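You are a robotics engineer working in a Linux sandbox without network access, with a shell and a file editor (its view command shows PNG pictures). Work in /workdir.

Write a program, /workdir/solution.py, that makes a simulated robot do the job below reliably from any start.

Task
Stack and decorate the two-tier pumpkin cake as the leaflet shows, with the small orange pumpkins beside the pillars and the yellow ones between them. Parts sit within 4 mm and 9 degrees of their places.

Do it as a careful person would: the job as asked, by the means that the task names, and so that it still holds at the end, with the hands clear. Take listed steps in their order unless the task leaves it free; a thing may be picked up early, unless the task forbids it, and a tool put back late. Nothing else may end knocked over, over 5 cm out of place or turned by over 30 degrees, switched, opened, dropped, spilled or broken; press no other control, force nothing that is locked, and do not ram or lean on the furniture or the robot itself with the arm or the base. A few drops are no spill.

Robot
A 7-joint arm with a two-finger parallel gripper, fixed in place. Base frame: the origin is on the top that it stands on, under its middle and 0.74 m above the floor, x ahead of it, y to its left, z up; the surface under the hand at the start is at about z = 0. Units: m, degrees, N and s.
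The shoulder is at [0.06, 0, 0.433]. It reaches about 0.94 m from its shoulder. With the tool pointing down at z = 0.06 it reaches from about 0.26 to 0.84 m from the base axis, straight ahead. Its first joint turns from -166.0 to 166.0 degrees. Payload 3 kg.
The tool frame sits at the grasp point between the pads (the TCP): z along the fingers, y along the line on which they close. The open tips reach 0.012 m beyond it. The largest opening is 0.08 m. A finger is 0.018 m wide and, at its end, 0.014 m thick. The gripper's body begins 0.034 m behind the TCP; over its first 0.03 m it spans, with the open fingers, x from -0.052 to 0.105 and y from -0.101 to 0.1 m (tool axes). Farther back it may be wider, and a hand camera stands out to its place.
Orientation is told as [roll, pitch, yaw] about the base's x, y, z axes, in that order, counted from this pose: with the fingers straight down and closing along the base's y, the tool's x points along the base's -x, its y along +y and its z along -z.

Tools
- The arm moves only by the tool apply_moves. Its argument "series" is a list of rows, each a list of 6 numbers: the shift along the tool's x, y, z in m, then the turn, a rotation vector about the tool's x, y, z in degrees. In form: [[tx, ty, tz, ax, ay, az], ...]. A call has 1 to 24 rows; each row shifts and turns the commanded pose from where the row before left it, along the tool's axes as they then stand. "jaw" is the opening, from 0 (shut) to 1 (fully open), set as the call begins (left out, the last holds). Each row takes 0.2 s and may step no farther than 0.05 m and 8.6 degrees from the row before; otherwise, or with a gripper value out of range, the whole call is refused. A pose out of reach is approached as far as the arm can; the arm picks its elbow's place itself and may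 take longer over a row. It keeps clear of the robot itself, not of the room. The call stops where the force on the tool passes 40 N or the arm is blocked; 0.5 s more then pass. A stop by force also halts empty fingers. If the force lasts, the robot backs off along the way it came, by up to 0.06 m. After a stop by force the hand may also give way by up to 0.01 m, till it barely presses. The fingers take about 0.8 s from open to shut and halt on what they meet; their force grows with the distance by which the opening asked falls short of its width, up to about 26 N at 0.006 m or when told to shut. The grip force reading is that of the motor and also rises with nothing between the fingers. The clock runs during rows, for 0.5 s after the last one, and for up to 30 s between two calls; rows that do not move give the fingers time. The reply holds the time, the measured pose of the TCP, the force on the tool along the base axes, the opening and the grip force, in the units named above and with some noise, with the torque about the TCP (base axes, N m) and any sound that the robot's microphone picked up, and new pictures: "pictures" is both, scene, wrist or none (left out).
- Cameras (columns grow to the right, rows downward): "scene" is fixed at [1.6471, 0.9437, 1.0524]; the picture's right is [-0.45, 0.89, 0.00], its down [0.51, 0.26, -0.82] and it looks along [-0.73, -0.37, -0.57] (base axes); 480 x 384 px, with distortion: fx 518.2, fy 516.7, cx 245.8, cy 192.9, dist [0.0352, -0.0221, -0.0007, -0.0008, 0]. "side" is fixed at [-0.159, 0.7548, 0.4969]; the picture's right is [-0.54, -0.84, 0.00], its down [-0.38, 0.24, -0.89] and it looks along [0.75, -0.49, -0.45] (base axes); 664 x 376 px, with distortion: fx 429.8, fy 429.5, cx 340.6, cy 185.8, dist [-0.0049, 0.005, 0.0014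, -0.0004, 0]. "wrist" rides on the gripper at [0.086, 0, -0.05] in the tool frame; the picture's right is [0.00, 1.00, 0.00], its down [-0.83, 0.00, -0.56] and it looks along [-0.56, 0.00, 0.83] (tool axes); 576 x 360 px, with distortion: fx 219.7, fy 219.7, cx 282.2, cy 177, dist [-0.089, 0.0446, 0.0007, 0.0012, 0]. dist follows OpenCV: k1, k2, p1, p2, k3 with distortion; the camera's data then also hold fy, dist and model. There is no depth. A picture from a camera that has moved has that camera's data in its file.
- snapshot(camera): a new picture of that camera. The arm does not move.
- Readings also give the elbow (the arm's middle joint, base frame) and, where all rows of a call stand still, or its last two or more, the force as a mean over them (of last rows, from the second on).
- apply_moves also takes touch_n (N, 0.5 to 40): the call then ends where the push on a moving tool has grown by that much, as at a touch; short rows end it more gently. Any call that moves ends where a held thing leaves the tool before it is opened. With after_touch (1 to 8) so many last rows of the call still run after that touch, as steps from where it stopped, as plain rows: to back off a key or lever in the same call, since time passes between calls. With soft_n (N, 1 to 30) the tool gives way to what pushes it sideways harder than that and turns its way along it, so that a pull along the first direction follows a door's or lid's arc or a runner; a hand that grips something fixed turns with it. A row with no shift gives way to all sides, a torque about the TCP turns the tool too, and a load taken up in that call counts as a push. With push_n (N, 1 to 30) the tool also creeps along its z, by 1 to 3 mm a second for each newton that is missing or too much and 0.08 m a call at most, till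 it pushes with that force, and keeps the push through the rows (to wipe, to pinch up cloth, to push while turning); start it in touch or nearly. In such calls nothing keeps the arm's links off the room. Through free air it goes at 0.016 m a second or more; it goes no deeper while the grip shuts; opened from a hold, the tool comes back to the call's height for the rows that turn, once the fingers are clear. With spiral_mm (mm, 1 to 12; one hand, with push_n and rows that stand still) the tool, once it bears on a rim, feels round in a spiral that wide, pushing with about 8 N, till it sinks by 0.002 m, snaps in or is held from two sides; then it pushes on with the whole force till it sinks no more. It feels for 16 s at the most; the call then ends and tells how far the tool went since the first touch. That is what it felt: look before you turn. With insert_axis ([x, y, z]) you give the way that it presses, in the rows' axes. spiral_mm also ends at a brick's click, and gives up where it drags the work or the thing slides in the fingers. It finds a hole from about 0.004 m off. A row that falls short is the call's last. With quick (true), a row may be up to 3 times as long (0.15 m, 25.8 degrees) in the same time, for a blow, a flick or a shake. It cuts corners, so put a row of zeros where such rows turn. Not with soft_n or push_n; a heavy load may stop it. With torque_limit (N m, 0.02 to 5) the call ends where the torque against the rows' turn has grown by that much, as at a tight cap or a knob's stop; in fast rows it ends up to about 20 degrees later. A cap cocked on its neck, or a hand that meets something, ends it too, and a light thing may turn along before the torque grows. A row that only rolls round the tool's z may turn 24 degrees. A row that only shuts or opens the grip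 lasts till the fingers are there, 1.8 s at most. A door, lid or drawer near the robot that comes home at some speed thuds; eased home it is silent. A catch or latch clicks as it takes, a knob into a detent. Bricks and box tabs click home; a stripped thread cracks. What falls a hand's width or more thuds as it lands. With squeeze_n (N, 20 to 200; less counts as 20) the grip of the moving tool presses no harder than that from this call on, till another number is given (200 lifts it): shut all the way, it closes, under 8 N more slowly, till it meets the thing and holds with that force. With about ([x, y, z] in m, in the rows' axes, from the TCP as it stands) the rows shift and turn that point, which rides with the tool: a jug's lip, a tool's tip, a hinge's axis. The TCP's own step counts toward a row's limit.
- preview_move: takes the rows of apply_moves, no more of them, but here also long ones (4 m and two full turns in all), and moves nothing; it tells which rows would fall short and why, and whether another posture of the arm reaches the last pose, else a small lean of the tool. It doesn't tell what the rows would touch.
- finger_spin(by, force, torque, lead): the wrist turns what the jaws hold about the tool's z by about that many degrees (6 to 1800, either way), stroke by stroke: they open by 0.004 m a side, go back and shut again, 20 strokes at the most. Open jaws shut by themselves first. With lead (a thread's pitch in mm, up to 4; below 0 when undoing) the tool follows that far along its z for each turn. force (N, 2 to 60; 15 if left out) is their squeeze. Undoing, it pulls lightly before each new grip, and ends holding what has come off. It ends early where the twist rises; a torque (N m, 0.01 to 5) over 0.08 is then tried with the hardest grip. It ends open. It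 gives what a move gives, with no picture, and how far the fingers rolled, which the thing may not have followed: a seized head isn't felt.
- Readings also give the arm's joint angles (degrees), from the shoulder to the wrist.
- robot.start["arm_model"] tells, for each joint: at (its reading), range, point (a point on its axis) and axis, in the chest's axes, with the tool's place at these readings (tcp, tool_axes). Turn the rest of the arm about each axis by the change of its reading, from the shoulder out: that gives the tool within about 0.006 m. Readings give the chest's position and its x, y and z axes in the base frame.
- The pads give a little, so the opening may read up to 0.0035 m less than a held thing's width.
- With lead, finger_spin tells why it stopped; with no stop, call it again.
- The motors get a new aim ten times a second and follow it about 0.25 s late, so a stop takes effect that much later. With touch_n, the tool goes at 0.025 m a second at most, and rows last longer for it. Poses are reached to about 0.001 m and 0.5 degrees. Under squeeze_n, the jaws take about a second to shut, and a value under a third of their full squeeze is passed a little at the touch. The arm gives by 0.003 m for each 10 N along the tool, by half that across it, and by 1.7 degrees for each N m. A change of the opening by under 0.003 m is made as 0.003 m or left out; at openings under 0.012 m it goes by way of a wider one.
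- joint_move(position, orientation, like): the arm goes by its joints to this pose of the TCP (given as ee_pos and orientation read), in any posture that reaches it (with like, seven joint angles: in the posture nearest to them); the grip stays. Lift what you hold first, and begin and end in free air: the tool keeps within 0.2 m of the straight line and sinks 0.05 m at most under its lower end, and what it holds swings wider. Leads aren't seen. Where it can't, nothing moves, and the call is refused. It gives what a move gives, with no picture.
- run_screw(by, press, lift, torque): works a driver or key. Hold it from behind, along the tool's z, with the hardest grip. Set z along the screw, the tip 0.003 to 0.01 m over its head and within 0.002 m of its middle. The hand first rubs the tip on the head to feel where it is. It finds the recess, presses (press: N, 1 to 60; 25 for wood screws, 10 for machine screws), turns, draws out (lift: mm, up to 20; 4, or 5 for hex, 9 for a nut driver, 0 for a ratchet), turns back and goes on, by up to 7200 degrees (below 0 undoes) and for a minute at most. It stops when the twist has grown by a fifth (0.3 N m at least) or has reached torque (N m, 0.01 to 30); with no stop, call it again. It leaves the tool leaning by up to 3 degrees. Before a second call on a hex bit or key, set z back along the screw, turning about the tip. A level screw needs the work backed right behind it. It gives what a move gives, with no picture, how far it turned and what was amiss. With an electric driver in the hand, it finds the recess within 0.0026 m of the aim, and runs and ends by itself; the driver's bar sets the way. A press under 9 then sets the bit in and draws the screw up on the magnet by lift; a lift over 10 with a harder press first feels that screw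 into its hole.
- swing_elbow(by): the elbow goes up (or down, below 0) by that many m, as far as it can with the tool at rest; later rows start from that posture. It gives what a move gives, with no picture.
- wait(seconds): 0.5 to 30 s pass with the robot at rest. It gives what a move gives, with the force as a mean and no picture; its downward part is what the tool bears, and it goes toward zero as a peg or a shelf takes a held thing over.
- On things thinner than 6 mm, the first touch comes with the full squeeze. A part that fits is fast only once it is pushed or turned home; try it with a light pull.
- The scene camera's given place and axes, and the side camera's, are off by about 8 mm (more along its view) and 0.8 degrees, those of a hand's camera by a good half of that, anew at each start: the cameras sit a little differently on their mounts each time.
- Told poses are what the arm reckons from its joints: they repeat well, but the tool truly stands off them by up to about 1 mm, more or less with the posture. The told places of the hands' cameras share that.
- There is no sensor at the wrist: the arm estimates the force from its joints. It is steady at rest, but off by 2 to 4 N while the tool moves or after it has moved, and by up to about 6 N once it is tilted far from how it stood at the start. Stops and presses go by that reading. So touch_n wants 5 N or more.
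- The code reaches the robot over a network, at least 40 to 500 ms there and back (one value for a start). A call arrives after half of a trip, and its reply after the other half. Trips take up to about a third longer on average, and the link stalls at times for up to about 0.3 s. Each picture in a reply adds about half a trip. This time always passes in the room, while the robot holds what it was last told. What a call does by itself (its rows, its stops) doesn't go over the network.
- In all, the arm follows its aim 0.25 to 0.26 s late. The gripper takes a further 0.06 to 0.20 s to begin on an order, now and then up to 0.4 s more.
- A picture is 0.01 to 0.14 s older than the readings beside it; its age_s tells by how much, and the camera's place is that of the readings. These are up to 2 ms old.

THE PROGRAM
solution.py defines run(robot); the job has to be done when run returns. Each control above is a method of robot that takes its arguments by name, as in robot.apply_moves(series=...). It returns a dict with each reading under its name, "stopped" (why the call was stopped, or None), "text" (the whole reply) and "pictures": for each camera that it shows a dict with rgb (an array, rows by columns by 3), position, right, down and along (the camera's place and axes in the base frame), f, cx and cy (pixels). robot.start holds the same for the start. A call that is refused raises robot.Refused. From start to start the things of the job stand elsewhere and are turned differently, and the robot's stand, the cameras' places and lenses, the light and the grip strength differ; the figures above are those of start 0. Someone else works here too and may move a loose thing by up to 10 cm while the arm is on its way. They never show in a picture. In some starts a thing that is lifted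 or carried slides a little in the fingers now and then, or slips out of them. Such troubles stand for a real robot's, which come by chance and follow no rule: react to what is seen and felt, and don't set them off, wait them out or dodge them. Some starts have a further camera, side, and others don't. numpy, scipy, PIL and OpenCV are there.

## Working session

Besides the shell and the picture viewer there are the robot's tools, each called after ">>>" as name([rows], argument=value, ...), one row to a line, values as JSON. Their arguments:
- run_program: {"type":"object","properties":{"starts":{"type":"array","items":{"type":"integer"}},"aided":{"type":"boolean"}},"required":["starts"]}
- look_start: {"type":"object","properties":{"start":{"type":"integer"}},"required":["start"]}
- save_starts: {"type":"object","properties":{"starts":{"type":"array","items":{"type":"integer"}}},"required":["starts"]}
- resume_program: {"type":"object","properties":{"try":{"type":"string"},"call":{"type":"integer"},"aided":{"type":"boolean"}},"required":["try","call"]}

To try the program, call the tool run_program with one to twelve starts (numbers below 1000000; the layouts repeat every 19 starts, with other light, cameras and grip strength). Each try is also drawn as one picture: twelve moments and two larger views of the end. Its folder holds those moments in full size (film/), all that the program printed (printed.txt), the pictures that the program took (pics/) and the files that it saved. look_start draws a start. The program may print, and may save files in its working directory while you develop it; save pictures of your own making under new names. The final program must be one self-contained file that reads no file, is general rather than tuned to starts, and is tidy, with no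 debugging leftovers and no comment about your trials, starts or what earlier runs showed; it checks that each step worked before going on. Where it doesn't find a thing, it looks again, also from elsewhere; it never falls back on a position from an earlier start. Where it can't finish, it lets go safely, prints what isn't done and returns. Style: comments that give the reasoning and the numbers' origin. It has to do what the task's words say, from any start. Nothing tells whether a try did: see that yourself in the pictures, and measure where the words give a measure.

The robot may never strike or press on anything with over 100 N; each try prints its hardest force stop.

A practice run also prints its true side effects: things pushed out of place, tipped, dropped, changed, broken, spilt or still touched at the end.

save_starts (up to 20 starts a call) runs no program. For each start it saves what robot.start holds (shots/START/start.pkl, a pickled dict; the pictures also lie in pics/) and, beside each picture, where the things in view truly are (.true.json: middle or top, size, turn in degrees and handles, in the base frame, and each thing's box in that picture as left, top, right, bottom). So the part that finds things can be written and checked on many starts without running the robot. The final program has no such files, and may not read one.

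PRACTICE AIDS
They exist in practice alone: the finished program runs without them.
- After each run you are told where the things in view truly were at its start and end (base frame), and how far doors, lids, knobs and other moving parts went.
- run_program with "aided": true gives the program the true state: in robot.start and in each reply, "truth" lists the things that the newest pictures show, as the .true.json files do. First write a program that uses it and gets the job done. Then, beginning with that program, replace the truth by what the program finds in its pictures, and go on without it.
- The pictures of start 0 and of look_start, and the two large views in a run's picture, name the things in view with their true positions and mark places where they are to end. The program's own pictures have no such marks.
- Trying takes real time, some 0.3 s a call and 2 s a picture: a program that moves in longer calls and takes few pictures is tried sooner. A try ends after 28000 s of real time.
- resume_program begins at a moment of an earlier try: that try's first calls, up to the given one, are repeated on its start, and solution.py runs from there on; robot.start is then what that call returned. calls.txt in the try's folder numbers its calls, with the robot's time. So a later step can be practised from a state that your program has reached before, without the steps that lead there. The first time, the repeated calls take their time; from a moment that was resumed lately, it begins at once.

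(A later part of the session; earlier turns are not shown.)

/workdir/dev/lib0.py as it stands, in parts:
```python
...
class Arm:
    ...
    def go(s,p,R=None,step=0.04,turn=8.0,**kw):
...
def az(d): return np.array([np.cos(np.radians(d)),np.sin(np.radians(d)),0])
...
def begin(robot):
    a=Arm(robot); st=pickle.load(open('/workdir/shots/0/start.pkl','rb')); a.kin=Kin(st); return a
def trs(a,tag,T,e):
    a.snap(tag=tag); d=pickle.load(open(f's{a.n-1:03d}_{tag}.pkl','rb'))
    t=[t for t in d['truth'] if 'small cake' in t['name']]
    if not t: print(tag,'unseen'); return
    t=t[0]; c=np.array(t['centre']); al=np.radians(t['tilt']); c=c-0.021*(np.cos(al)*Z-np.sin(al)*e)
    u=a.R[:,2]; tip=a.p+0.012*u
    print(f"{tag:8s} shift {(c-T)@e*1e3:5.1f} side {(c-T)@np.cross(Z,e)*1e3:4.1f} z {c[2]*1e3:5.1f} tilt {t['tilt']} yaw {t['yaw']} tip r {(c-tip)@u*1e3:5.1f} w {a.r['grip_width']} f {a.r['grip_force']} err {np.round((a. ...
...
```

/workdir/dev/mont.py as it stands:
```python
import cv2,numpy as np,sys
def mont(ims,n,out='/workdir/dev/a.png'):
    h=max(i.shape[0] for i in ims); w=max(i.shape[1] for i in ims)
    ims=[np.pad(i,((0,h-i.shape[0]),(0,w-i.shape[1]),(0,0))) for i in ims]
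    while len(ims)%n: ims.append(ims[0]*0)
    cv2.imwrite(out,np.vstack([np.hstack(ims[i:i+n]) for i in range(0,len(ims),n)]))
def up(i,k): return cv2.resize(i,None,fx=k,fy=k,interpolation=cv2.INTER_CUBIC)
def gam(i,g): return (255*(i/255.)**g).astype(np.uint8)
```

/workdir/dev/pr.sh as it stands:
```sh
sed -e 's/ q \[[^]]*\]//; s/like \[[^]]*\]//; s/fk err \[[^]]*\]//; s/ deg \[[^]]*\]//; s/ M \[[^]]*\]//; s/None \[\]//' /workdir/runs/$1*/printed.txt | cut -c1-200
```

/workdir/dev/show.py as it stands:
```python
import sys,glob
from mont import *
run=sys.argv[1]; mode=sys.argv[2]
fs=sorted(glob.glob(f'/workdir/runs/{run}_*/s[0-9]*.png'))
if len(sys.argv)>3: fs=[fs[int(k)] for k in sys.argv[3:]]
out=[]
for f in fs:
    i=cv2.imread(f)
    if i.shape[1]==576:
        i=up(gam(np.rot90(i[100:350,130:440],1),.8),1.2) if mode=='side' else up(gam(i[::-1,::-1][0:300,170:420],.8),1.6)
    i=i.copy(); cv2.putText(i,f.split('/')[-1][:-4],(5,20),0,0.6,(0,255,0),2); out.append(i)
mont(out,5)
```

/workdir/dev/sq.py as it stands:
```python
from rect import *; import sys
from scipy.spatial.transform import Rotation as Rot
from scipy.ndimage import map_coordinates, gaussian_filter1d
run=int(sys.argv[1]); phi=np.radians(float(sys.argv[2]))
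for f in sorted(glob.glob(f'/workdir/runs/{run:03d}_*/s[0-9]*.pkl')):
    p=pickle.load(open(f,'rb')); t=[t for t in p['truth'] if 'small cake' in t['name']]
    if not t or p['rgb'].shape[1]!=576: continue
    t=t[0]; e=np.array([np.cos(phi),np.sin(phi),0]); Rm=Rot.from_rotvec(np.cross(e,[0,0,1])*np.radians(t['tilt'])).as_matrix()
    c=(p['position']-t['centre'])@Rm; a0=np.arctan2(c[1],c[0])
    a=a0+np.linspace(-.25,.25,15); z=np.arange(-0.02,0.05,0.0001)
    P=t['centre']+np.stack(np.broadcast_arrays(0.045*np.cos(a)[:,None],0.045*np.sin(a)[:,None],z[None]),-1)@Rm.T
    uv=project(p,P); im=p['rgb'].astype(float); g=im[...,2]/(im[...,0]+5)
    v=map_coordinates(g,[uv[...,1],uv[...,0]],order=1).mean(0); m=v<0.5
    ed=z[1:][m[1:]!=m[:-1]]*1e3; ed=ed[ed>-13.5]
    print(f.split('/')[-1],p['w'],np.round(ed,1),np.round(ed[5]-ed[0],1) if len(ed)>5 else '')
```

View /workdir/dev/a.png

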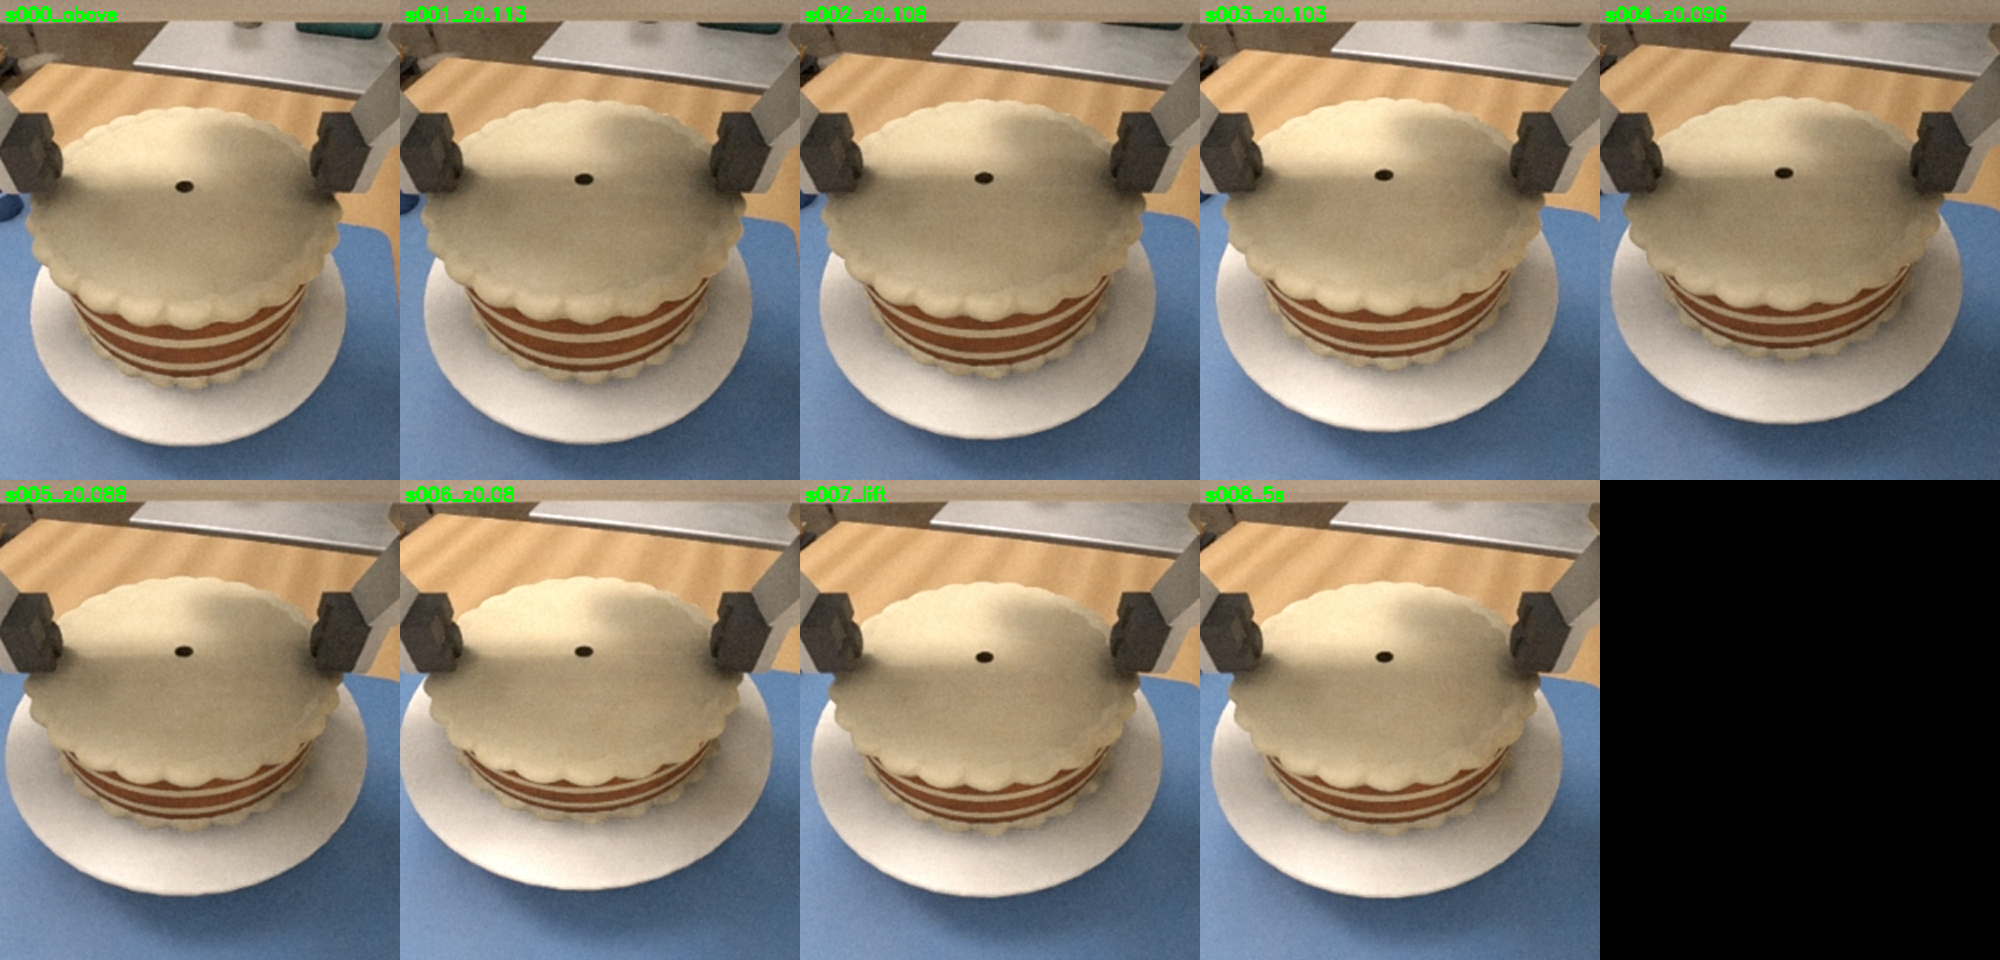

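```bash
cd /workdir; for r in 024 025; do sed -n '/^def run/,$p' runs/${r}_start0/solution.py | cut -c1-170 | tail -n +3;  sh dev/pr.sh $r | grep  'TRUTH' | cut -c1-150; done; cd dev; python - <<'EOF'
from mont import *
import glob
fs=sorted(glob.glob('/workdir/runs/024_start0/s0*.png'))[1:5]+sorted(glob.glob('/workdir/runs/025_start0/s0*.png'))[-6:-2]
out=[]
for f in fs:
    i=cv2.imread(f); i=up(gam(i[::-1,::-1][0:230,170:420],.8),1.4).copy(); cv2.putText(i,f.split('/')[-1][:-4],(5,20),0,0.6,(0,255,0),2); out.append(i)
mont(out,4)
EOF
```

```text
    T=np.array([0.757,0.209,0]); yaw=-27; e=az(yaw); R=tool(yaw,0); z=0.076*Z
    jaw(a,0.08); a.go(a.p+0.1*Z)
    jm(a,T-0.04*e+z+0.12*Z,R)
    a.go(T-0.04*e+z+0.04*Z,R,step=0.02); trw(a,'above')
    a.go(T-0.04*e+z,R,step=0.005); trw(a,'down')
    for s in (-30,-25,-20,-15,-10,-5,0,5,11):
        a.go(T+s*1e-3*e+z,R,step=0.002); trw(a,f's{s}')
    p,R=a.cmd
    a.go(p+0.01*Z,R,step=0.002); trw(a,'lift')
    a.go(p+0.04*Z,R,step=0.004); trw(a,'lift2')
   TRUTH above [([0.757, 0.209, 0.073], -177.0, 0, [0.04, 0.106])] w 0.0796 0.1 F [0.2, -0.2, 1.5] [0.11, 0.11, 0.02]
   TRUTH down [([0.757, 0.209, 0.073], -177.0, 0, [0.04, 0.106])] w 0.0796 0.0 F [1.2, -0.1, 1.9] [-0.09, 0.44, 0.05]
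   TRUTH s-30 [([0.76, 0.206, 0.073], -178.0, 0, [0.04, 0.106])] w 0.0799 1.2 F [-1.0, 0.9, 1.8] [-0.18, 0.08, 0.02]
   TRUTH s-25 [([0.765, 0.204, 0.073], -178.0, 0, [0.04, 0.106])] w 0.0799 0.3 F [-2.7, 0.6, 3.5] [-0.17, 0.01, -0.01]
   TRUTH s-20 [([0.766, 0.204, 0.073], -177.0, 0, [0.04, 0.107])] w 0.0799 1.1 F [-8.6, 2.6, 3.8] [-0.29, -0.05, -0.03]
   TRUTH s-15 [([0.771, 0.202, 0.074], -177.0, 2, [0.038, 0.109])] w 0.0799 1.3 F [-7.6, 3.5, 4.7] [-0.16, 0.19, -0.01]
   TRUTH s-10 [([0.776, 0.2, 0.073], -177.0, 1, [0.038, 0.109])] w 0.0799 1.0 F [-5.7, 2.8, 3.8] [0.11, 0.07, -0.01]
   TRUTH s-5 [([0.78, 0.198, 0.074], -177.0, 2, [0.038, 0.109])] w 0.0799 1.1 F [-4.4, 2.8, 0.7] [0.02, 0.08, -0.15]
   TRUTH s0 [([0.786, 0.195, 0.074], -177.0, 2, [0.037, 0.11])] w 0.0799 0.6 F [-5.1, 3.1, 2.6] [0.09, 0.04, -0.13]
   TRUTH s5 [([0.79, 0.193, 0.074], -177.0, 4, [0.036, 0.113])] w 0.0799 1.2 F [-5.0, 1.5, -0.7] [-0.03, -0.02, -0.19]
   TRUTH s11 [([0.796, 0.19, 0.074], -177.0, 4, [0.035, 0.114])] w 0.0799 1.6 F [-6.0, 3.7, 4.9] [-0.04, 0.04, -0.02]
   TRUTH lift [([0.798, 0.186, 0.075], -176.0, 8, [0.03, 0.121])] w 0.0796 0.0 F [0.1, -1.1, -0.8] [0.08, 0.21, -0.15]
   TRUTH lift2 [([0.798, 0.186, 0.075], -176.0, 8, [0.03, 0.121])] w 0.0796 0.1 F [0.7, 0.3, 0.6] [-0.11, 0.24, -0.07]
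    T=np.array([0.757,0.209,0]); yaw=-27; e=az(yaw); R=tool(yaw,0); z=0.076*Z
    jaw(a,0.08); a.go(a.p+0.1*Z)
    jm(a,T-0.04*e+z+0.12*Z,R)
    a.go(T-0.04*e+z+0.04*Z,R,step=0.02)
    a.go(T-0.04*e+z,R,step=0.005)
    for s in (-34,-32,-30):
        a.go(T+s*1e-3*e+z,R,step=0.002); trw(a,f's{s}')
    for w in (0.077,0.074,0.071):
        jaw(a,w,3); trw(a,f'w{w}')
    a.go(T-0.028*e+z,R,step=0.002); trw(a,'push')
    p,R=a.cmd
    a.go(p+0.004*Z,R,step=0.002); trw(a,'lift')
    a.go(p+0.02*Z,R,step=0.004); trw(a,'lift2')
   TRUTH s-34 [([0.757, 0.208, 0.073], -177.0, 0, [0.04, 0.106])] w 0.0796 0.3 F [-0.3, 0.8, 0.8] [-0.17, 0.26, 0.08]
   TRUTH s-32 [([0.758, 0.207, 0.073], -178.0, 0, [0.04, 0.106])] w 0.0799 0.8 F [-0.1, 1.0, 0.5] [-0.15, 0.2, 0.04]
   TRUTH s-30 [([0.76, 0.206, 0.073], -178.0, 0, [0.04, 0.106])] w 0.0799 0.6 F [0.1, 1.9, 1.4] [-0.17, 0.25, 0.06]
   TRUTH w0.077 [([0.762, 0.205, 0.073], -178.0, 0, [0.04, 0.106])] w 0.0763 1.1 F [0.1, 1.0, 1.0] [-0.16, 0.27, 0.04]
   TRUTH w0.074 [([0.764, 0.204, 0.073], -179.0, 0, [0.04, 0.106])] w 0.0731 1.6 F [0.5, 1.0, 1.0] [-0.15, 0.31, 0.04]
   TRUTH w0.071 [([0.765, 0.204, 0.073], -178.0, 0, [0.04, 0.106])] w 0.0706 2.2 F [0.0, 1.1, 1.2] [-0.16, 0.29, 0.02]
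   TRUTH push [([0.766, 0.204, 0.073], -178.0, 0, [0.04, 0.106])] w 0.0706 2.2 F [-3.8, 1.4, 2.0] [-0.15, 0.33, 0.04]
   TRUTH lift [([0.767, 0.203, 0.074], -178.0, 3, [0.036, 0.112])] w 0.0706 1.1 F [-1.8, 1.9, 0.1] [0.0, 0.34, 0.04]
   TRUTH lift2 [([0.768, 0.202, 0.075], -178.0, 6, [0.033, 0.117])] w 0.0698 0.1 F [1.5, -0.1, 0.4] [-0.03, 0.15, -0.18]
```

View /workdir/dev/a.png

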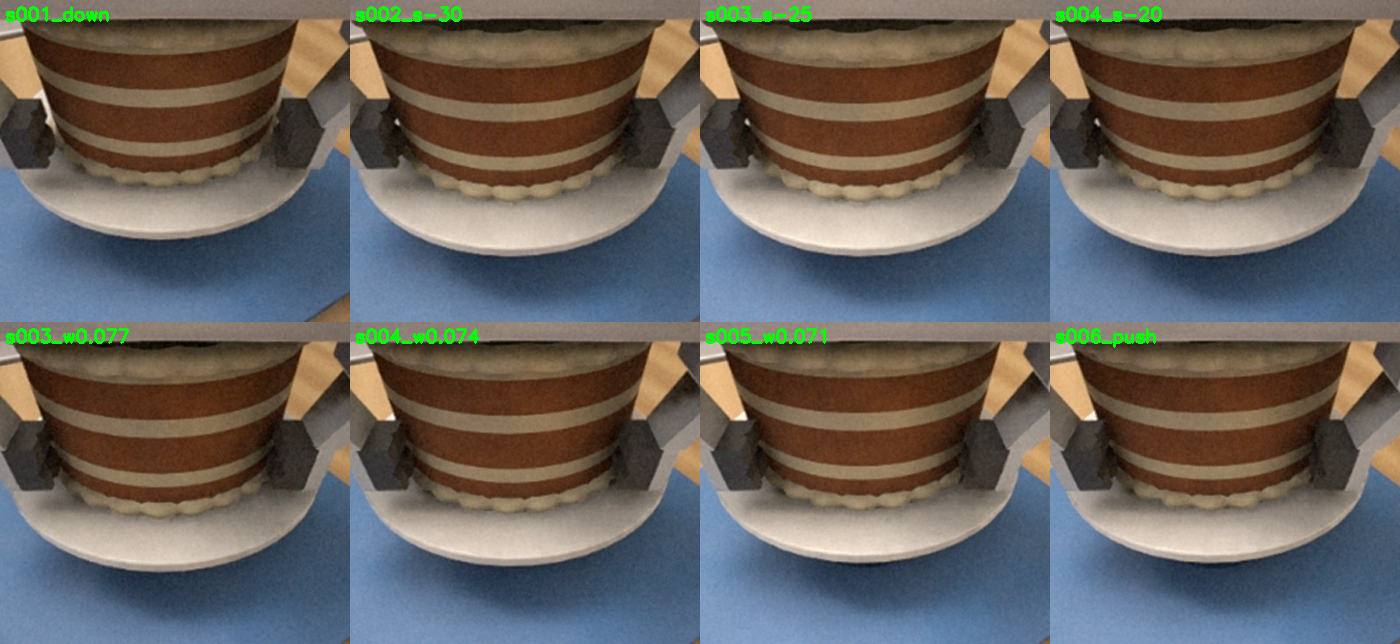

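```bash
cd /workdir; for r in 028 029; do sed -n '/^def run/,$p' runs/${r}_start0/solution.py | cut -c1-190 | tail -n +3;  sh dev/pr.sh $r | grep  'shift' | cut -c1-120; done; grep -v apply_moves runs/029_start0/calls.txt | tail -n 30 | head -5; cd dev; python - <<'EOF'
from mont import *
import glob
fs=sorted(glob.glob('/workdir/runs/028_start0/s0*.png'))[-9:-4]+sorted(glob.glob('/workdir/runs/029_start0/s0*.png'))[-5:]
out=[]
for f in fs:
    i=cv2.imread(f); i=up(gam(np.rot90(i[100:350,130:440],1),.8),1.2).copy(); cv2.putText(i,f.split('/')[-1][:-4],(5,20),0,0.6,(0,255,0),2); out.append(i)
mont(out,5)
EOF
```

```text
    T=np.array([0.757,0.209,0]); phi=129; sg=1; e=az(phi); S=0.015; g=az(150)
    R=tool(150,0); z=0.076*Z
    jaw(a,0.08); a.go(a.p+0.1*Z)
    jm(a,T-0.04*g+z+0.12*Z,R)
    a.go(T-0.04*g+z+0.04*Z,R,step=0.02); a.go(T-0.04*g+z,R,step=0.008)
    a.go(T+(S-0.034)*g+z,R,step=0.003); a.go(T-0.035*g+z,R); a.go(T-0.035*g+z+0.12*Z,R)
    C=T+S*g; sh=S*g@e
    def pose(al,th,w,d,o=0.017,drop=0):
        R,u,n=side_tool(phi,th,sg); al=np.radians(al); L=0.098+sh-d
        rim=C+(-0.03-sh+L*np.cos(al))*e+(0.052+L*np.sin(al)-drop)*Z
        return rim+w/2*n-(0.012-o)*u,R
    th=29
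    p,R=pose(0,th,0.08,0,drop=0.002); u=R[:,2]
    jm(a,p-0.02*u+0.12*Z,R,like=np.array([31,50,0,88,-86,56,-129.]))
    a.go(p-0.02*u+0.02*Z,R,step=0.02); a.go(p-0.02*u,R,step=0.004); a.go(p,R,step=0.004); trs(a,'d0',C,e)
    a.go(*pose(0,th,0.08,0.021,drop=0.002),step=0.004); trs(a,'in',C,e)
    d=0.028
    a.go(*pose(0,27,0.08,0.023,drop=0.0005),step=0.002,turn=1); trs(a,'a0',C,e)
    a.go(*pose(11,20.5,0.057,d),step=0.002,turn=1); trs(a,'a3',C,e)
    for w in (0.068,0.057):
        jaw(a,w,2); trs(a,f'w{w}',C,e)
    for al,th,w in ((13,19,0.0535),(15.5,17.5,0.05)):
        a.go(*pose(al,th,w,d),step=0.002,turn=1); jaw(a,w,2); a.r=robot.wait(seconds=0.5); trs(a,f'w{w}',C,e)
    a.go(*pose(17,16,w,d),step=0.002,turn=1); trs(a,'par',C,e)
    p,R=a.cmd
    a.go(p+0.005*Z,side_tool(phi,12,sg)[0],step=0.002,turn=1); trs(a,'lift5',C,e)
    a.go(p+0.012*Z,side_tool(phi,8,sg)[0],step=0.002,turn=1); trs(a,'lift12',C,e)
    a.go(p+0.03*Z,side_tool(phi,4,sg)[0],step=0.002,turn=1); trs(a,'lift30',C,e)
    a.go(p+0.12*Z,side_tool(phi,0,sg)[0],step=0.006,turn=2); a.r=robot.wait(seconds=1); trs(a,'level',C,e)
    a.r=robot.wait(seconds=20); trs(a,'later',C,e)
d0       shift  -1.8 side  0.2 z  52.0 tilt 0 yaw -176.0 tip r  43.3 w 0.0796 f 0.0 err [-0.4  0.1 -0.1] []
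in       shift  -1.8 side  0.2 z  52.0 tilt 0 yaw -176.0 tip r  24.8 w 0.0796 f 0.0 err [0.3 0.1 0.2] []
a0       shift  -1.8 side  0.2 z  52.0 tilt 0 yaw -176.0 tip r  24.9 w 0.0796 f 0.7 err [0.1 0.5 0.2] []
a3       shift  -3.9 side  0.5 z  54.1 tilt 4 yaw -176.0 tip r  27.5 w 0.0799 f 1.1 err [-0.  -0.3  0.2] []
w0.068   shift  -5.6 side  0.2 z  57.2 tilt 7 yaw -175.0 tip r  27.8 w 0.068 f 0.1 err [-0.1 -0.4 -0.2] []
w0.057   shift  -7.8 side  0.5 z  58.4 tilt 11 yaw -175.0 tip r  29.2 w 0.0576 f 0.5 err [-0.  -0.6  0. ] []
w0.0535  shift  -9.2 side  1.0 z  58.5 tilt 13 yaw -175.0 tip r  31.0 w 0.0533 f 0.9 err [ 0.7 -0.3  0. ] []
w0.05    shift -10.7 side  1.5 z  58.7 tilt 15 yaw -176.0 tip r  32.6 w 0.0508 f 2.2 err [ 0.1 -0.2 -0.8] []
par      shift -11.0 side  0.7 z  59.8 tilt 16 yaw -175.0 tip r  32.4 w 0.0508 f 2.2 err [ 0.1 -0.5 -1.1] []
lift5    shift -11.3 side -0.2 z  62.4 tilt 21 yaw -174.0 tip r  31.7 w 0.0511 f 2.9 err [ 0.7  0.4 -0.6] []
lift12   shift -85.1 side 12.0 z  35.4 tilt 21 yaw 174.0 tip r 107.3 w 0.05 f 0.0 err [0. 0. 0.] ['the forearm leant on 
lift30   shift -88.9 side 10.9 z  35.3 tilt 20 yaw 172.0 tip r 108.1 w 0.05 f 0.0 err [-0.4 -0.3 -0.3] ['the forearm lea
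level    shift -88.9 side 10.9 z  35.3 tilt 20 yaw 172.0 tip r 100.8 w 0.05 f 0.1 err [-0.2 -0.6  0.1] []
later    shift -88.9 side 10.9 z  35.3 tilt 20 yaw 172.0 tip r 100.8 w 0.05 f 0.1 err [-0.2 -0.6  0.1] []
    T=np.array([0.757,0.209,0]); phi=129; sg=1; e=az(phi); S=0.015; g=az(150); C=T+S*g
    trs(a,'par',C,e)
    for w in (0.047,0.0435,0.04,0.036,0.032):
        jaw(a,w,1); f=[a.r['grip_force']]
        for i in range(4): a.r=robot.wait(seconds=0.5); f.append(a.r['grip_force'])
        print(f); trs(a,f'w{w}',C,e)
par      shift -11.0 side  0.7 z  59.8 tilt 16 yaw -175.0 tip r  32.4 w 0.0508 f 1.8 err [0. 0. 0.] []
w0.047   shift -13.1 side  0.4 z  58.0 tilt 18 yaw -172.0 tip r  34.6 w 0.0479 f 2.4 err [-0.1 -0.3 -0.3] []
w0.0435  shift -14.0 side -1.1 z  57.1 tilt 19 yaw -169.0 tip r  35.3 w 0.0443 f 2.5 err [ 0.1 -0.8 -0.2] []
w0.04    shift -16.9 side -0.8 z  55.4 tilt 21 yaw -169.0 tip r  38.3 w 0.0407 f 3.2 err [ 0.4 -1.   0.1] []
w0.036   shift -15.9 side -0.0 z  54.5 tilt 22 yaw -169.0 tip r  38.0 w 0.0374 f 6.9 err [-0.1 -0.7 -0.6] []
w0.032   shift -16.2 side -0.8 z  53.7 tilt 23 yaw -169.0 tip r  38.3 w 0.0349 f 12.2 err [ 0.3 -0.9 -0.5] []
175 205.0 s wait
176 205.2 s snapshot
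179 208.6 s wait
180 208.8 s snapshot
182 210.2 s snapshot
```

View /workdir/dev/a.png

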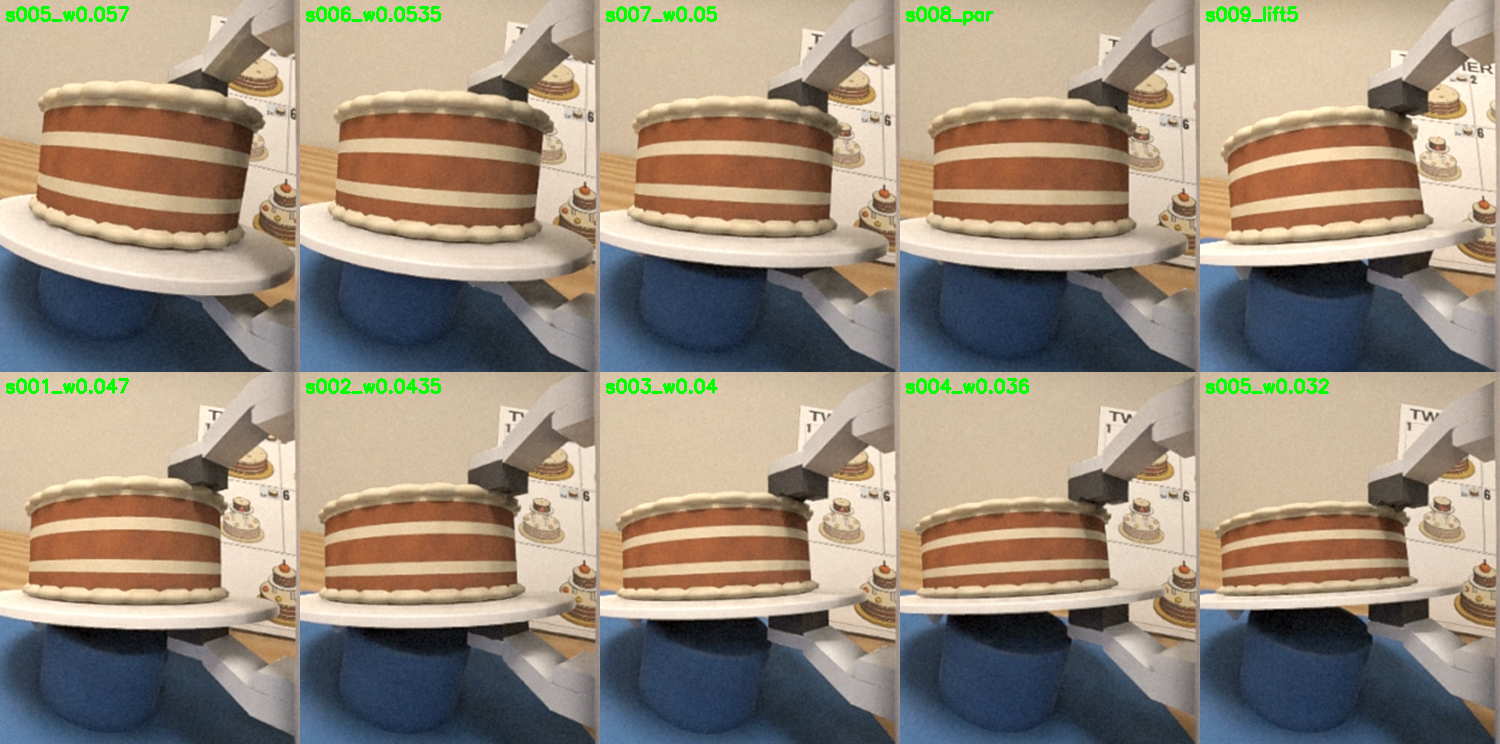

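```bash
cd /workdir; tail -n 34 runs/029_start0/calls.txt | tr '\n' ';'; cat dev/lib0.py > solution.py; cat >> solution.py <<'EOF'
def run(robot):
    a=begin(robot)
    T=np.array([0.757,0.209,0]); phi=129; sg=1; e=az(phi); S=0.015; g=az(150); C=T+S*g
    trs(a,'held',C,e)
    a.go(a.p+0.006*Z,a.R,jaw=0.06/0.08); trs(a,'open',C,e)
    a.r=robot.wait(seconds=5); trs(a,'5s',C,e)
    a.r=robot.wait(seconds=25); trs(a,'30s',C,e)
EOF
```

```text
179 208.6 s wait;180 208.8 s snapshot;181 210.1 s apply_moves;182 210.2 s snapshot;183 211.6 s apply_moves;184 212.8 s wait;185 214.0 s wait;186 215.1 s wait;187 216.3 s wait;188 216.5 s snapshot;189 218.0 s apply_moves;190 219.2 s wait;191 220.4 s wait;192 221.6 s wait;193 222.8 s wait;194 223.0 s snapshot;195 224.2 s apply_moves;196 225.3 s wait;197 226.5 s wait;198 227.7 s wait;199 228.9 s wait;200 229.1 s snapshot;201 231.0 s apply_moves;202 232.2 s wait;203 233.3 s wait;204 234.5 s wait;205 235.7 s wait;206 235.9 s snapshot;207 237.6 s apply_moves;208 238.8 s wait;209 239.9 s wait;210 241.1 s wait;211 242.3 s wait;212 242.5 s snapshot;
```

>>> resume_program(try="029_start0", call=206, aided=true)

```text
start 0: the program ran to its end; ended at 270 s after 7 calls; force stops 0; side effects: cake upper broken; cake upper is still touched; picture: runs/049_start0/film.png
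truly, at the start (base frame, m): cake pillar middle [0.684, 0.355, 0.07], turned -177.0 degrees; cake pillar middle [0.749, 0.358, 0.07], turned -177.0 degrees; cake pillar middle [0.814, 0.362, 0.07], turned -177.0 degrees; small sugar pumpkin middle [0.262, 0.37, 0.036], turned -178.0 degrees; small sugar pumpkin middle [0.198, 0.368, 0.036], turned -178.0 degrees; small sugar pumpkin middle [0.2, 0.303, 0.036], turned -178.0 degrees; small sugar pumpkin middle [0.265, 0.305, 0.036], turned -178.0 degrees; small sugar pumpkin middle [0.133, 0.365, 0.036], turned -178.0 degrees; small sugar pumpkin middle [0.135, 0.3, 0.036], turned -178.0 degrees; small cake tier middle [0.757, 0.209, 0.073], turned -177.0 degrees; large sugar pumpkin middle [0.244, 0.21, 0.041], turned -178.0 degrees; cinnamon stick middle [0.159, 0.206, 0.032], turned -178.0 degrees; cake leaflet middle [0.465, -0.025, 0.133], turned 180.0 degrees; large cake tier middle [0.465, 0.255, 0.039], turned -180.0 degrees
truly, at the end (base frame, m): cake pillar middle [0.504, 0.278, 0.07], turned -177.0 degrees; cake pillar middle [0.464, 0.21, 0.07], turned -177.0 degrees; cake pillar middle [0.426, 0.277, 0.07], turned -175.0 degrees; small sugar pumpkin middle [0.262, 0.37, 0.036], turned -178.0 degrees; small sugar pumpkin middle [0.198, 0.368, 0.036], turned -178.0 degrees; small sugar pumpkin middle [0.2, 0.303, 0.036], turned -178.0 degrees; small sugar pumpkin middle [0.265, 0.305, 0.036], turned -178.0 degrees; small sugar pumpkin middle [0.133, 0.365, 0.036], turned -178.0 degrees; small sugar pumpkin middle [0.135, 0.3, 0.036], turned -178.0 degrees; small cake tier middle [0.76, 0.196, 0.075], turned -171.0 degrees; large sugar pumpkin middle [0.244, 0.21, 0.041], turned -178.0 degrees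; cinnamon stick middle [0.159, 0.206, 0.032], turned -178.0 degrees; tier board middle [0.755, 0.243, 0.026], turned -177.0 degrees; large cake tier middle [0.465, 0.255, 0.039], turned 180.0 degrees; cake leaflet middle [0.465, -0.025, 0.133], turned 180.0 degrees
held     shift -15.9 side -0.0 z  54.5 tilt 22 yaw -169.0 tip r  37.9 w 0.0374 f 7.2 err [0. 0. 0.] ['taken']
open     shift -19.5 side  0.5 z  55.0 tilt 18 yaw -171.0 tip r  43.0 w 0.0598 f 0.1 err [-0.1  0.   0.4] []
5s       shift -19.5 side  0.5 z  55.0 tilt 18 yaw -171.0 tip r  42.9 w 0.0598 f 0.1 err [-0.1 -0.1  0.3] []
30s      shift -19.5 side  0.5 z  55.0 tilt 18 yaw -171.0 tip r  42.9 w 0.0598 f 0.2 err [-0.1 -0.1  0.3] []
```

```bash
cd /workdir/dev; python sq.py 49 129; python sq.py 29 129; python show.py 049 side; python -c "
import pickle,glob
for f in sorted(glob.glob('/workdir/runs/049_start0/s*.pkl')):
    print([t for t in pickle.load(open(f,'rb'))['truth'] if 'small cake' in t['name']])"
```

```text
s000_held.pkl 0.0374 [-12.4 -11.9  -2.2   2.1   5.5  13.1  16.6  22.4] 25.5
s001_open.pkl 0.0598 [-2.5  2.7  6.8 16.2 20.1 27.2] 29.7
s002_5s.pkl 0.0598 [-2.3  2.9  7.  16.4 20.4 27.4] 29.7
s003_30s.pkl 0.0598 [-2.3  2.9  7.  16.3 20.3 27.4] 29.7
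s000_par.pkl 0.0508 [-10.1 -10.   -5.    0.7   5.2  15.6  20.   27.7] 25.7
s001_w0.047.pkl 0.0479 [-3.1  2.2  6.4 16.1 20.1 27.4] 30.5
s002_w0.0435.pkl 0.0443 [-3.3  1.7  5.6 14.6 18.6 25.4] 28.7
s003_w0.04.pkl 0.0407 [-3.   1.5  5.2 13.5 17.2 23.5] 26.5
s004_w0.036.pkl 0.0374 [-12.4 -11.9  -2.    2.2   5.6  13.3  16.7  22.5] 25.7
s005_w0.032.pkl 0.0349 [-11.1  -9.9  -1.2   2.8   6.   13.1  16.3  21.7] 24.2
[{'name': 'small cake tier', 'centre': [0.759, 0.198, 0.074], 'size': [0.136, 0.136, 0.066], 'yaw': -169.0, 'tilt': 22, 'foot_top_z': [0.008, 0.139]}]
[{'name': 'small cake tier', 'centre': [0.76, 0.196, 0.075], 'size': [0.136, 0.136, 0.066], 'yaw': -171.0, 'tilt': 18, 'foot_top_z': [0.016, 0.134]}]
[{'name': 'small cake tier', 'centre': [0.76, 0.196, 0.075], 'size': [0.136, 0.136, 0.066], 'yaw': -171.0, 'tilt': 18, 'foot_top_z': [0.016, 0.134]}]
[{'name': 'small cake tier', 'centre': [0.76, 0.196, 0.075], 'size': [0.136, 0.136, 0.066], 'yaw': -171.0, 'tilt': 18, 'foot_top_z': [0.016, 0.134]}]
```

View /workdir/dev/a.png

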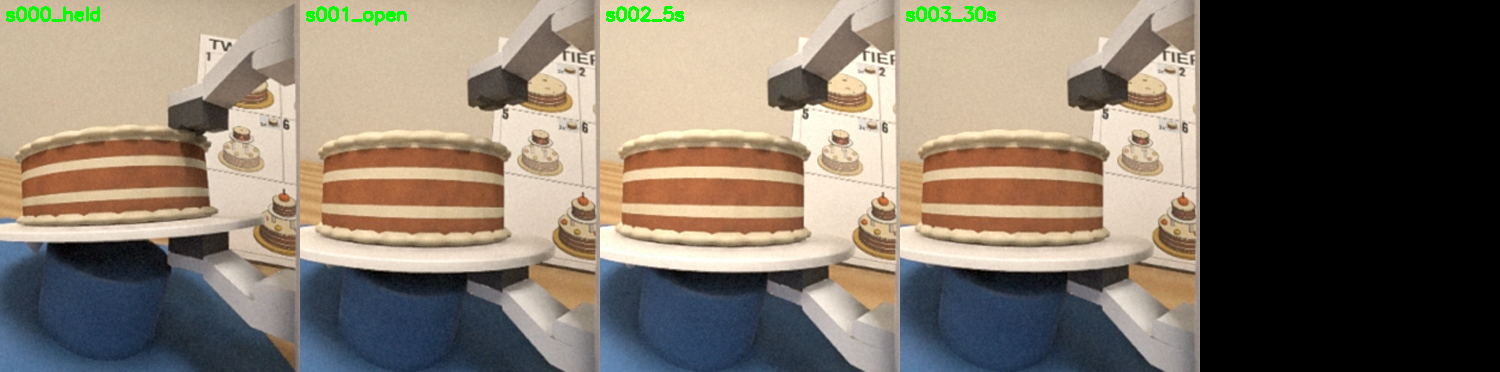

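>>> resume_program(try="029_start0", call=200, aided=true)

```text
start 0: the program ran to its end; ended at 263 s after 7 calls; force stops 0; side effects: cake upper broken; cake upper is still touched; picture: runs/050_start0/film.png
truly, at the start (base frame, m): cake pillar middle [0.684, 0.355, 0.07], turned -177.0 degrees; cake pillar middle [0.749, 0.358, 0.07], turned -177.0 degrees; cake pillar middle [0.814, 0.362, 0.07], turned -177.0 degrees; small sugar pumpkin middle [0.262, 0.37, 0.036], turned -178.0 degrees; small sugar pumpkin middle [0.198, 0.368, 0.036], turned -178.0 degrees; small sugar pumpkin middle [0.2, 0.303, 0.036], turned -178.0 degrees; small sugar pumpkin middle [0.265, 0.305, 0.036], turned -178.0 degrees; small sugar pumpkin middle [0.133, 0.365, 0.036], turned -178.0 degrees; small sugar pumpkin middle [0.135, 0.3, 0.036], turned -178.0 degrees; small cake tier middle [0.757, 0.209, 0.073], turned -177.0 degrees; large sugar pumpkin middle [0.244, 0.21, 0.041], turned -178.0 degrees; cinnamon stick middle [0.159, 0.206, 0.032], turned -178.0 degrees; cake leaflet middle [0.465, -0.025, 0.133], turned 180.0 degrees; large cake tier middle [0.465, 0.255, 0.039], turned -180.0 degrees
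truly, at the end (base frame, m): cake pillar middle [0.504, 0.278, 0.07], turned -177.0 degrees; cake pillar middle [0.464, 0.21, 0.07], turned -177.0 degrees; cake pillar middle [0.426, 0.277, 0.07], turned -175.0 degrees; small sugar pumpkin middle [0.262, 0.37, 0.036], turned -178.0 degrees; small sugar pumpkin middle [0.198, 0.368, 0.036], turned -178.0 degrees; small sugar pumpkin middle [0.2, 0.303, 0.036], turned -178.0 degrees; small sugar pumpkin middle [0.265, 0.305, 0.036], turned -178.0 degrees; small sugar pumpkin middle [0.133, 0.365, 0.036], turned -178.0 degrees; small sugar pumpkin middle [0.135, 0.3, 0.036], turned -178.0 degrees; small cake tier middle [0.76, 0.196, 0.075], turned -171.0 degrees; large sugar pumpkin middle [0.244, 0.21, 0.041], turned -178.0 degrees; cinnamon stick middle [0.159, 0.206, 0.032], turned -178.0 degrees; tier board middle [0.755, 0.243, 0.026], turned -177.0 degrees; large cake tier middle [0.465, 0.255, 0.039], turned 180.0 degrees; cake leaflet middle [0.465, -0.025, 0.133], turned 180.0 degrees
held     shift -16.9 side -0.8 z  55.4 tilt 21 yaw -169.0 tip r  38.3 w 0.0407 f 3.0 err [0. 0. 0.] ['taken']
open     shift -19.5 side  0.5 z  55.0 tilt 18 yaw -171.0 tip r  42.9 w 0.0598 f 0.5 err [ 0.   0.4 -0.1] []
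5s       shift -19.5 side  0.5 z  55.0 tilt 18 yaw -171.0 tip r  42.7 w 0.0598 f 0.3 err [ 0.   0.3 -0.2] []
30s      shift -19.5 side  0.5 z  55.0 tilt 18 yaw -171.0 tip r  42.8 w 0.0598 f 0.8 err [ 0.   0.4 -0.2] []
```

>>> resume_program(try="029_start0", call=194, aided=true)

```text
start 0: the program ran to its end; ended at 257 s after 7 calls; force stops 0; side effects: cake upper broken; cake upper is still touched; picture: runs/051_start0/film.png
truly, at the start (base frame, m): cake pillar middle [0.684, 0.355, 0.07], turned -177.0 degrees; cake pillar middle [0.749, 0.358, 0.07], turned -177.0 degrees; cake pillar middle [0.814, 0.362, 0.07], turned -177.0 degrees; small sugar pumpkin middle [0.262, 0.37, 0.036], turned -178.0 degrees; small sugar pumpkin middle [0.198, 0.368, 0.036], turned -178.0 degrees; small sugar pumpkin middle [0.2, 0.303, 0.036], turned -178.0 degrees; small sugar pumpkin middle [0.265, 0.305, 0.036], turned -178.0 degrees; small sugar pumpkin middle [0.133, 0.365, 0.036], turned -178.0 degrees; small sugar pumpkin middle [0.135, 0.3, 0.036], turned -178.0 degrees; small cake tier middle [0.757, 0.209, 0.073], turned -177.0 degrees; large sugar pumpkin middle [0.244, 0.21, 0.041], turned -178.0 degrees; cinnamon stick middle [0.159, 0.206, 0.032], turned -178.0 degrees; cake leaflet middle [0.465, -0.025, 0.133], turned 180.0 degrees; large cake tier middle [0.465, 0.255, 0.039], turned -180.0 degrees
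truly, at the end (base frame, m): cake pillar middle [0.504, 0.278, 0.07], turned -177.0 degrees; cake pillar middle [0.464, 0.21, 0.07], turned -177.0 degrees; cake pillar middle [0.426, 0.277, 0.07], turned -175.0 degrees; small sugar pumpkin middle [0.262, 0.37, 0.036], turned -178.0 degrees; small sugar pumpkin middle [0.198, 0.368, 0.036], turned -178.0 degrees; small sugar pumpkin middle [0.2, 0.303, 0.036], turned -178.0 degrees; small sugar pumpkin middle [0.265, 0.305, 0.036], turned -178.0 degrees; small sugar pumpkin middle [0.133, 0.365, 0.036], turned -178.0 degrees; small sugar pumpkin middle [0.135, 0.3, 0.036], turned -178.0 degrees; small cake tier middle [0.759, 0.199, 0.078], turned -170.0 degrees; large sugar pumpkin middle [0.244, 0.21, 0.041], turned -178.0 degrees; cinnamon stick middle [0.159, 0.206, 0.032], turned -178.0 degrees; tier board middle [0.755, 0.243, 0.026], turned -177.0 degrees; large cake tier middle [0.465, 0.255, 0.039], turned 180.0 degrees; cake leaflet middle [0.465, -0.025, 0.133], turned 180.0 degrees
held     shift -14.0 side -1.1 z  57.1 tilt 19 yaw -169.0 tip r  35.2 w 0.0443 f 2.6 err [0. 0. 0.] ['taken']
open     shift -16.1 side -1.3 z  57.9 tilt 17 yaw -170.0 tip r  38.7 w 0.0605 f 0.6 err [-0.1  0.  -0.1] []
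5s       shift -16.1 side -1.3 z  57.9 tilt 17 yaw -170.0 tip r  38.6 w 0.0605 f 0.2 err [ 0.  -0.1 -0.1] []
30s      shift -16.9 side -0.6 z  57.9 tilt 17 yaw -170.0 tip r  39.3 w 0.0605 f 0.2 err [ 0.  -0.1 -0.1] []
```

```bash
cd /workdir/dev; python sq.py 50 129; python sq.py 51 129; python sq.py 28 129 | head -9; for r in 20 21 22 41 42; do python sq.py $r 151; done
```

```text
s000_held.pkl 0.0407 [-2.9  1.7  5.3 13.6 17.3 23.6] 26.5
s001_open.pkl 0.0598 [-2.5  2.8  6.9 16.3 20.3 27.5] 30.0
s002_5s.pkl 0.0598 [-2.3  2.9  6.9 16.5 20.5 27.6] 29.9
s003_30s.pkl 0.0598 [-2.3  2.9  7.  16.4 20.4 27.5] 29.8
s000_held.pkl 0.0443 [-3.2  1.8  5.7 14.7 18.7 25.5] 28.7
s001_open.pkl 0.0605 [-9.8 -9.7 -5.   0.7  5.1 15.2 19.6 27.2] 25.0
s002_5s.pkl 0.0605 [-9.7 -9.6 -4.8  0.9  5.3 15.4 19.8 27.4] 25.1
s003_30s.pkl 0.0605 [-5.   0.6  5.1 15.2 19.6 27.3] 32.3
s000_d0.pkl 0.0796 [-7.5 -1.3  3.4 14.5 19.2 27.5] 35.0
s001_in.pkl 0.0796 [-7.4 -1.2  3.4 14.4 19.1 27.3] 34.7
s002_a0.pkl 0.0796 [-6.8 -0.6  4.  14.9 19.6 27.8] 34.6
s003_a3.pkl 0.0799 [-6.2 -0.   4.7 15.7 20.5 28.8] 35.0
s004_w0.068.pkl 0.068 [-6.8 -0.6  4.1 15.2 19.9 28.2] 35.0
s005_w0.057.pkl 0.0576 [-11.1 -10.7  -5.5   0.6   5.3  16.3  20.9  29.1] 27.4
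s006_w0.0535.pkl 0.0533 [-10.6 -10.3  -5.4   0.5   5.   15.4  19.9  27.8] 26.0
s007_w0.05.pkl 0.0508 [-4.2  1.5  5.9 16.  20.3 28. ] 32.2
s008_par.pkl 0.0508 [-10.2  -9.9  -5.    0.7   5.2  15.5  19.9  27.6] 25.7
s000_held.pkl 0.0068 [-10.1  -4.7  -0.3   9.6  13.9  21.5] 31.6
s001_open.pkl 0.0119 [-10.4  -4.3   0.4  11.4  16.2  24.5] 34.9
s002_open.pkl 0.0119 [-10.3  -4.2   0.5  11.5  16.2  24.6] 34.9
s000_held.pkl 0.0061 [-10.6  -6.1  -2.5   6.    9.6  16.1] 26.7
s001_open.pkl 0.0122 [-9.7 -4.1  0.3 10.6 15.  22.7] 32.4
s002_open.pkl 0.0122 [-9.7 -4.2  0.3 10.5 14.9 22.7] 32.4
s000_held.pkl 0.004 [-10.2  -6.2  -2.9   4.6   7.9  13.7] 23.9
s001_open.pkl 0.0122 [-10.   -4.9  -0.9   8.4  12.5  19.7] 29.7
s002_open.pkl 0.0122 [-10.   -5.   -1.    8.3  12.5  19.6] 29.6
s000_in.pkl 0.0796 [-7.8 -1.6  3.1 14.2 19.  27.2] 35.0
s001_a13.pkl 0.0619 [-2.3  4.1  8.7 20.1 24.6 33. ] 35.3
s002_g.pkl 0.0043 [-4.2  0.5  4.3 12.9 16.5 23. ] 27.2
s003_lift20.pkl 0.0036 [-4.8 -0.8  2.3  9.7 12.8 18.5] 23.3
s004_level.pkl 0.0032 [-6.8 -4.1 -1.3  4.6  7.4 12. ] 18.8
s005_later.pkl 0.0032 [-6.9 -4.4 -1.6  4.3  7.  11.6] 18.5
s000_g.pkl 0.0086 [-10.1  -4.5  -0.   10.2  14.6  22.3] 32.4
s001_up.pkl 0.0076 [-9.8 -4.4  0.1 10.2 14.6 22.3] 32.1
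s002_x32.pkl 0.0068 [-10.2  -5.   -0.8   8.7  13.   20.2] 30.4
s003_x11.pkl 0.0061 [-9.2 -4.2 -0.2  9.  13.1 20. ] 29.2
s004_open.pkl 0.0158 [-10.1  -4.2   0.6  11.4  16.2  24.4] 34.5
s005_back.pkl 0.0162 [-8.7 -2.8  2.1 13.1 18.  26.2] 34.9
```

>>> resume_program(try="029_start0", call=188, aided=true)

```text
start 0: the program ran to its end; ended at 251 s after 7 calls; force stops 0; side effects: cake upper is still touched; picture: runs/052_start0/film.png
truly, at the start (base frame, m): cake pillar middle [0.684, 0.355, 0.07], turned -177.0 degrees; cake pillar middle [0.749, 0.358, 0.07], turned -177.0 degrees; cake pillar middle [0.814, 0.362, 0.07], turned -177.0 degrees; small sugar pumpkin middle [0.262, 0.37, 0.036], turned -178.0 degrees; small sugar pumpkin middle [0.198, 0.368, 0.036], turned -178.0 degrees; small sugar pumpkin middle [0.2, 0.303, 0.036], turned -178.0 degrees; small sugar pumpkin middle [0.265, 0.305, 0.036], turned -178.0 degrees; small sugar pumpkin middle [0.133, 0.365, 0.036], turned -178.0 degrees; small sugar pumpkin middle [0.135, 0.3, 0.036], turned -178.0 degrees; small cake tier middle [0.757, 0.209, 0.073], turned -177.0 degrees; large sugar pumpkin middle [0.244, 0.21, 0.041], turned -178.0 degrees; cinnamon stick middle [0.159, 0.206, 0.032], turned -178.0 degrees; cake leaflet middle [0.465, -0.025, 0.133], turned 180.0 degrees; large cake tier middle [0.465, 0.255, 0.039], turned -180.0 degrees
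truly, at the end (base frame, m): cake pillar middle [0.504, 0.278, 0.07], turned -177.0 degrees; cake pillar middle [0.464, 0.21, 0.07], turned -177.0 degrees; cake pillar middle [0.426, 0.277, 0.07], turned -175.0 degrees; small sugar pumpkin middle [0.262, 0.37, 0.036], turned -178.0 degrees; small sugar pumpkin middle [0.198, 0.368, 0.036], turned -178.0 degrees; small sugar pumpkin middle [0.2, 0.303, 0.036], turned -178.0 degrees; small sugar pumpkin middle [0.265, 0.305, 0.036], turned -178.0 degrees; small sugar pumpkin middle [0.133, 0.365, 0.036], turned -178.0 degrees; small sugar pumpkin middle [0.135, 0.3, 0.036], turned -178.0 degrees; small cake tier middle [0.757, 0.199, 0.08], turned -173.0 degrees; large sugar pumpkin middle [0.244, 0.21, 0.041], turned -178.0 degrees; cinnamon stick middle [0.159, 0.206, 0.032], turned -178.0 degrees; tier board middle [0.755, 0.243, 0.026], turned -177.0 degrees; large cake tier middle [0.465, 0.255, 0.039], turned 180.0 degrees; cake leaflet middle [0.465, -0.025, 0.133], turned 180.0 degrees
held     shift -13.1 side  0.4 z  58.0 tilt 18 yaw -172.0 tip r  34.5 w 0.0479 f 2.3 err [0. 0. 0.] ['taken']
open     shift -15.3 side  0.9 z  60.0 tilt 18 yaw -173.0 tip r  38.6 w 0.0601 f 0.6 err [-0.5  0.6  0.5] []
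5s       shift -15.3 side  0.9 z  60.0 tilt 18 yaw -173.0 tip r  38.6 w 0.0601 f 0.2 err [-0.4  0.6  0.4] []
30s      shift -15.3 side  0.9 z  60.0 tilt 18 yaw -173.0 tip r  38.6 w 0.0601 f 0.8 err [-0.4  0.6  0.5] []
```

```bash
cd /workdir/dev; python sq.py 52 129; for r in 020 021 022; do grep -n . ../runs/${r}_start0/calls.txt | tail -n 8 | head -3 | tr '\n' ';'; echo; done;  tail -n 12 ../runs/041_start0/calls.txt | tr '\n' ';'
```

```text
s000_held.pkl 0.0479 [-3.2  2.2  6.4 15.9 20.  27.3] 30.5
s001_open.pkl 0.0601 [-4.6  1.3  5.9 16.5 21.1 29.1] 33.7
s002_5s.pkl 0.0601 [-4.6  1.4  5.9 16.6 21.1 29.2] 33.8
s003_30s.pkl 0.0601 [-4.5  1.4  6.  16.6 21.2 29.1] 33.6
168:168 196.9 s wait;169:169 197.1 s snapshot;170:170 207.9 s wait;
163:163 187.0 s apply_moves;164:164 187.2 s snapshot;165:165 188.8 s apply_moves;
165:165 188.8 s apply_moves;166:166 189.0 s snapshot;167:167 190.8 s apply_moves;
162 192.1 s snapshot;163 193.7 s apply_moves;164 193.9 s snapshot;165 195.5 s apply_moves;166 195.7 s snapshot;167 196.4 s apply_moves;168 196.6 s snapshot;169 201.4 s apply_moves;170 203.1 s wait;171 203.3 s snapshot;172 224.1 s wait;173 224.2 s snapshot;
```

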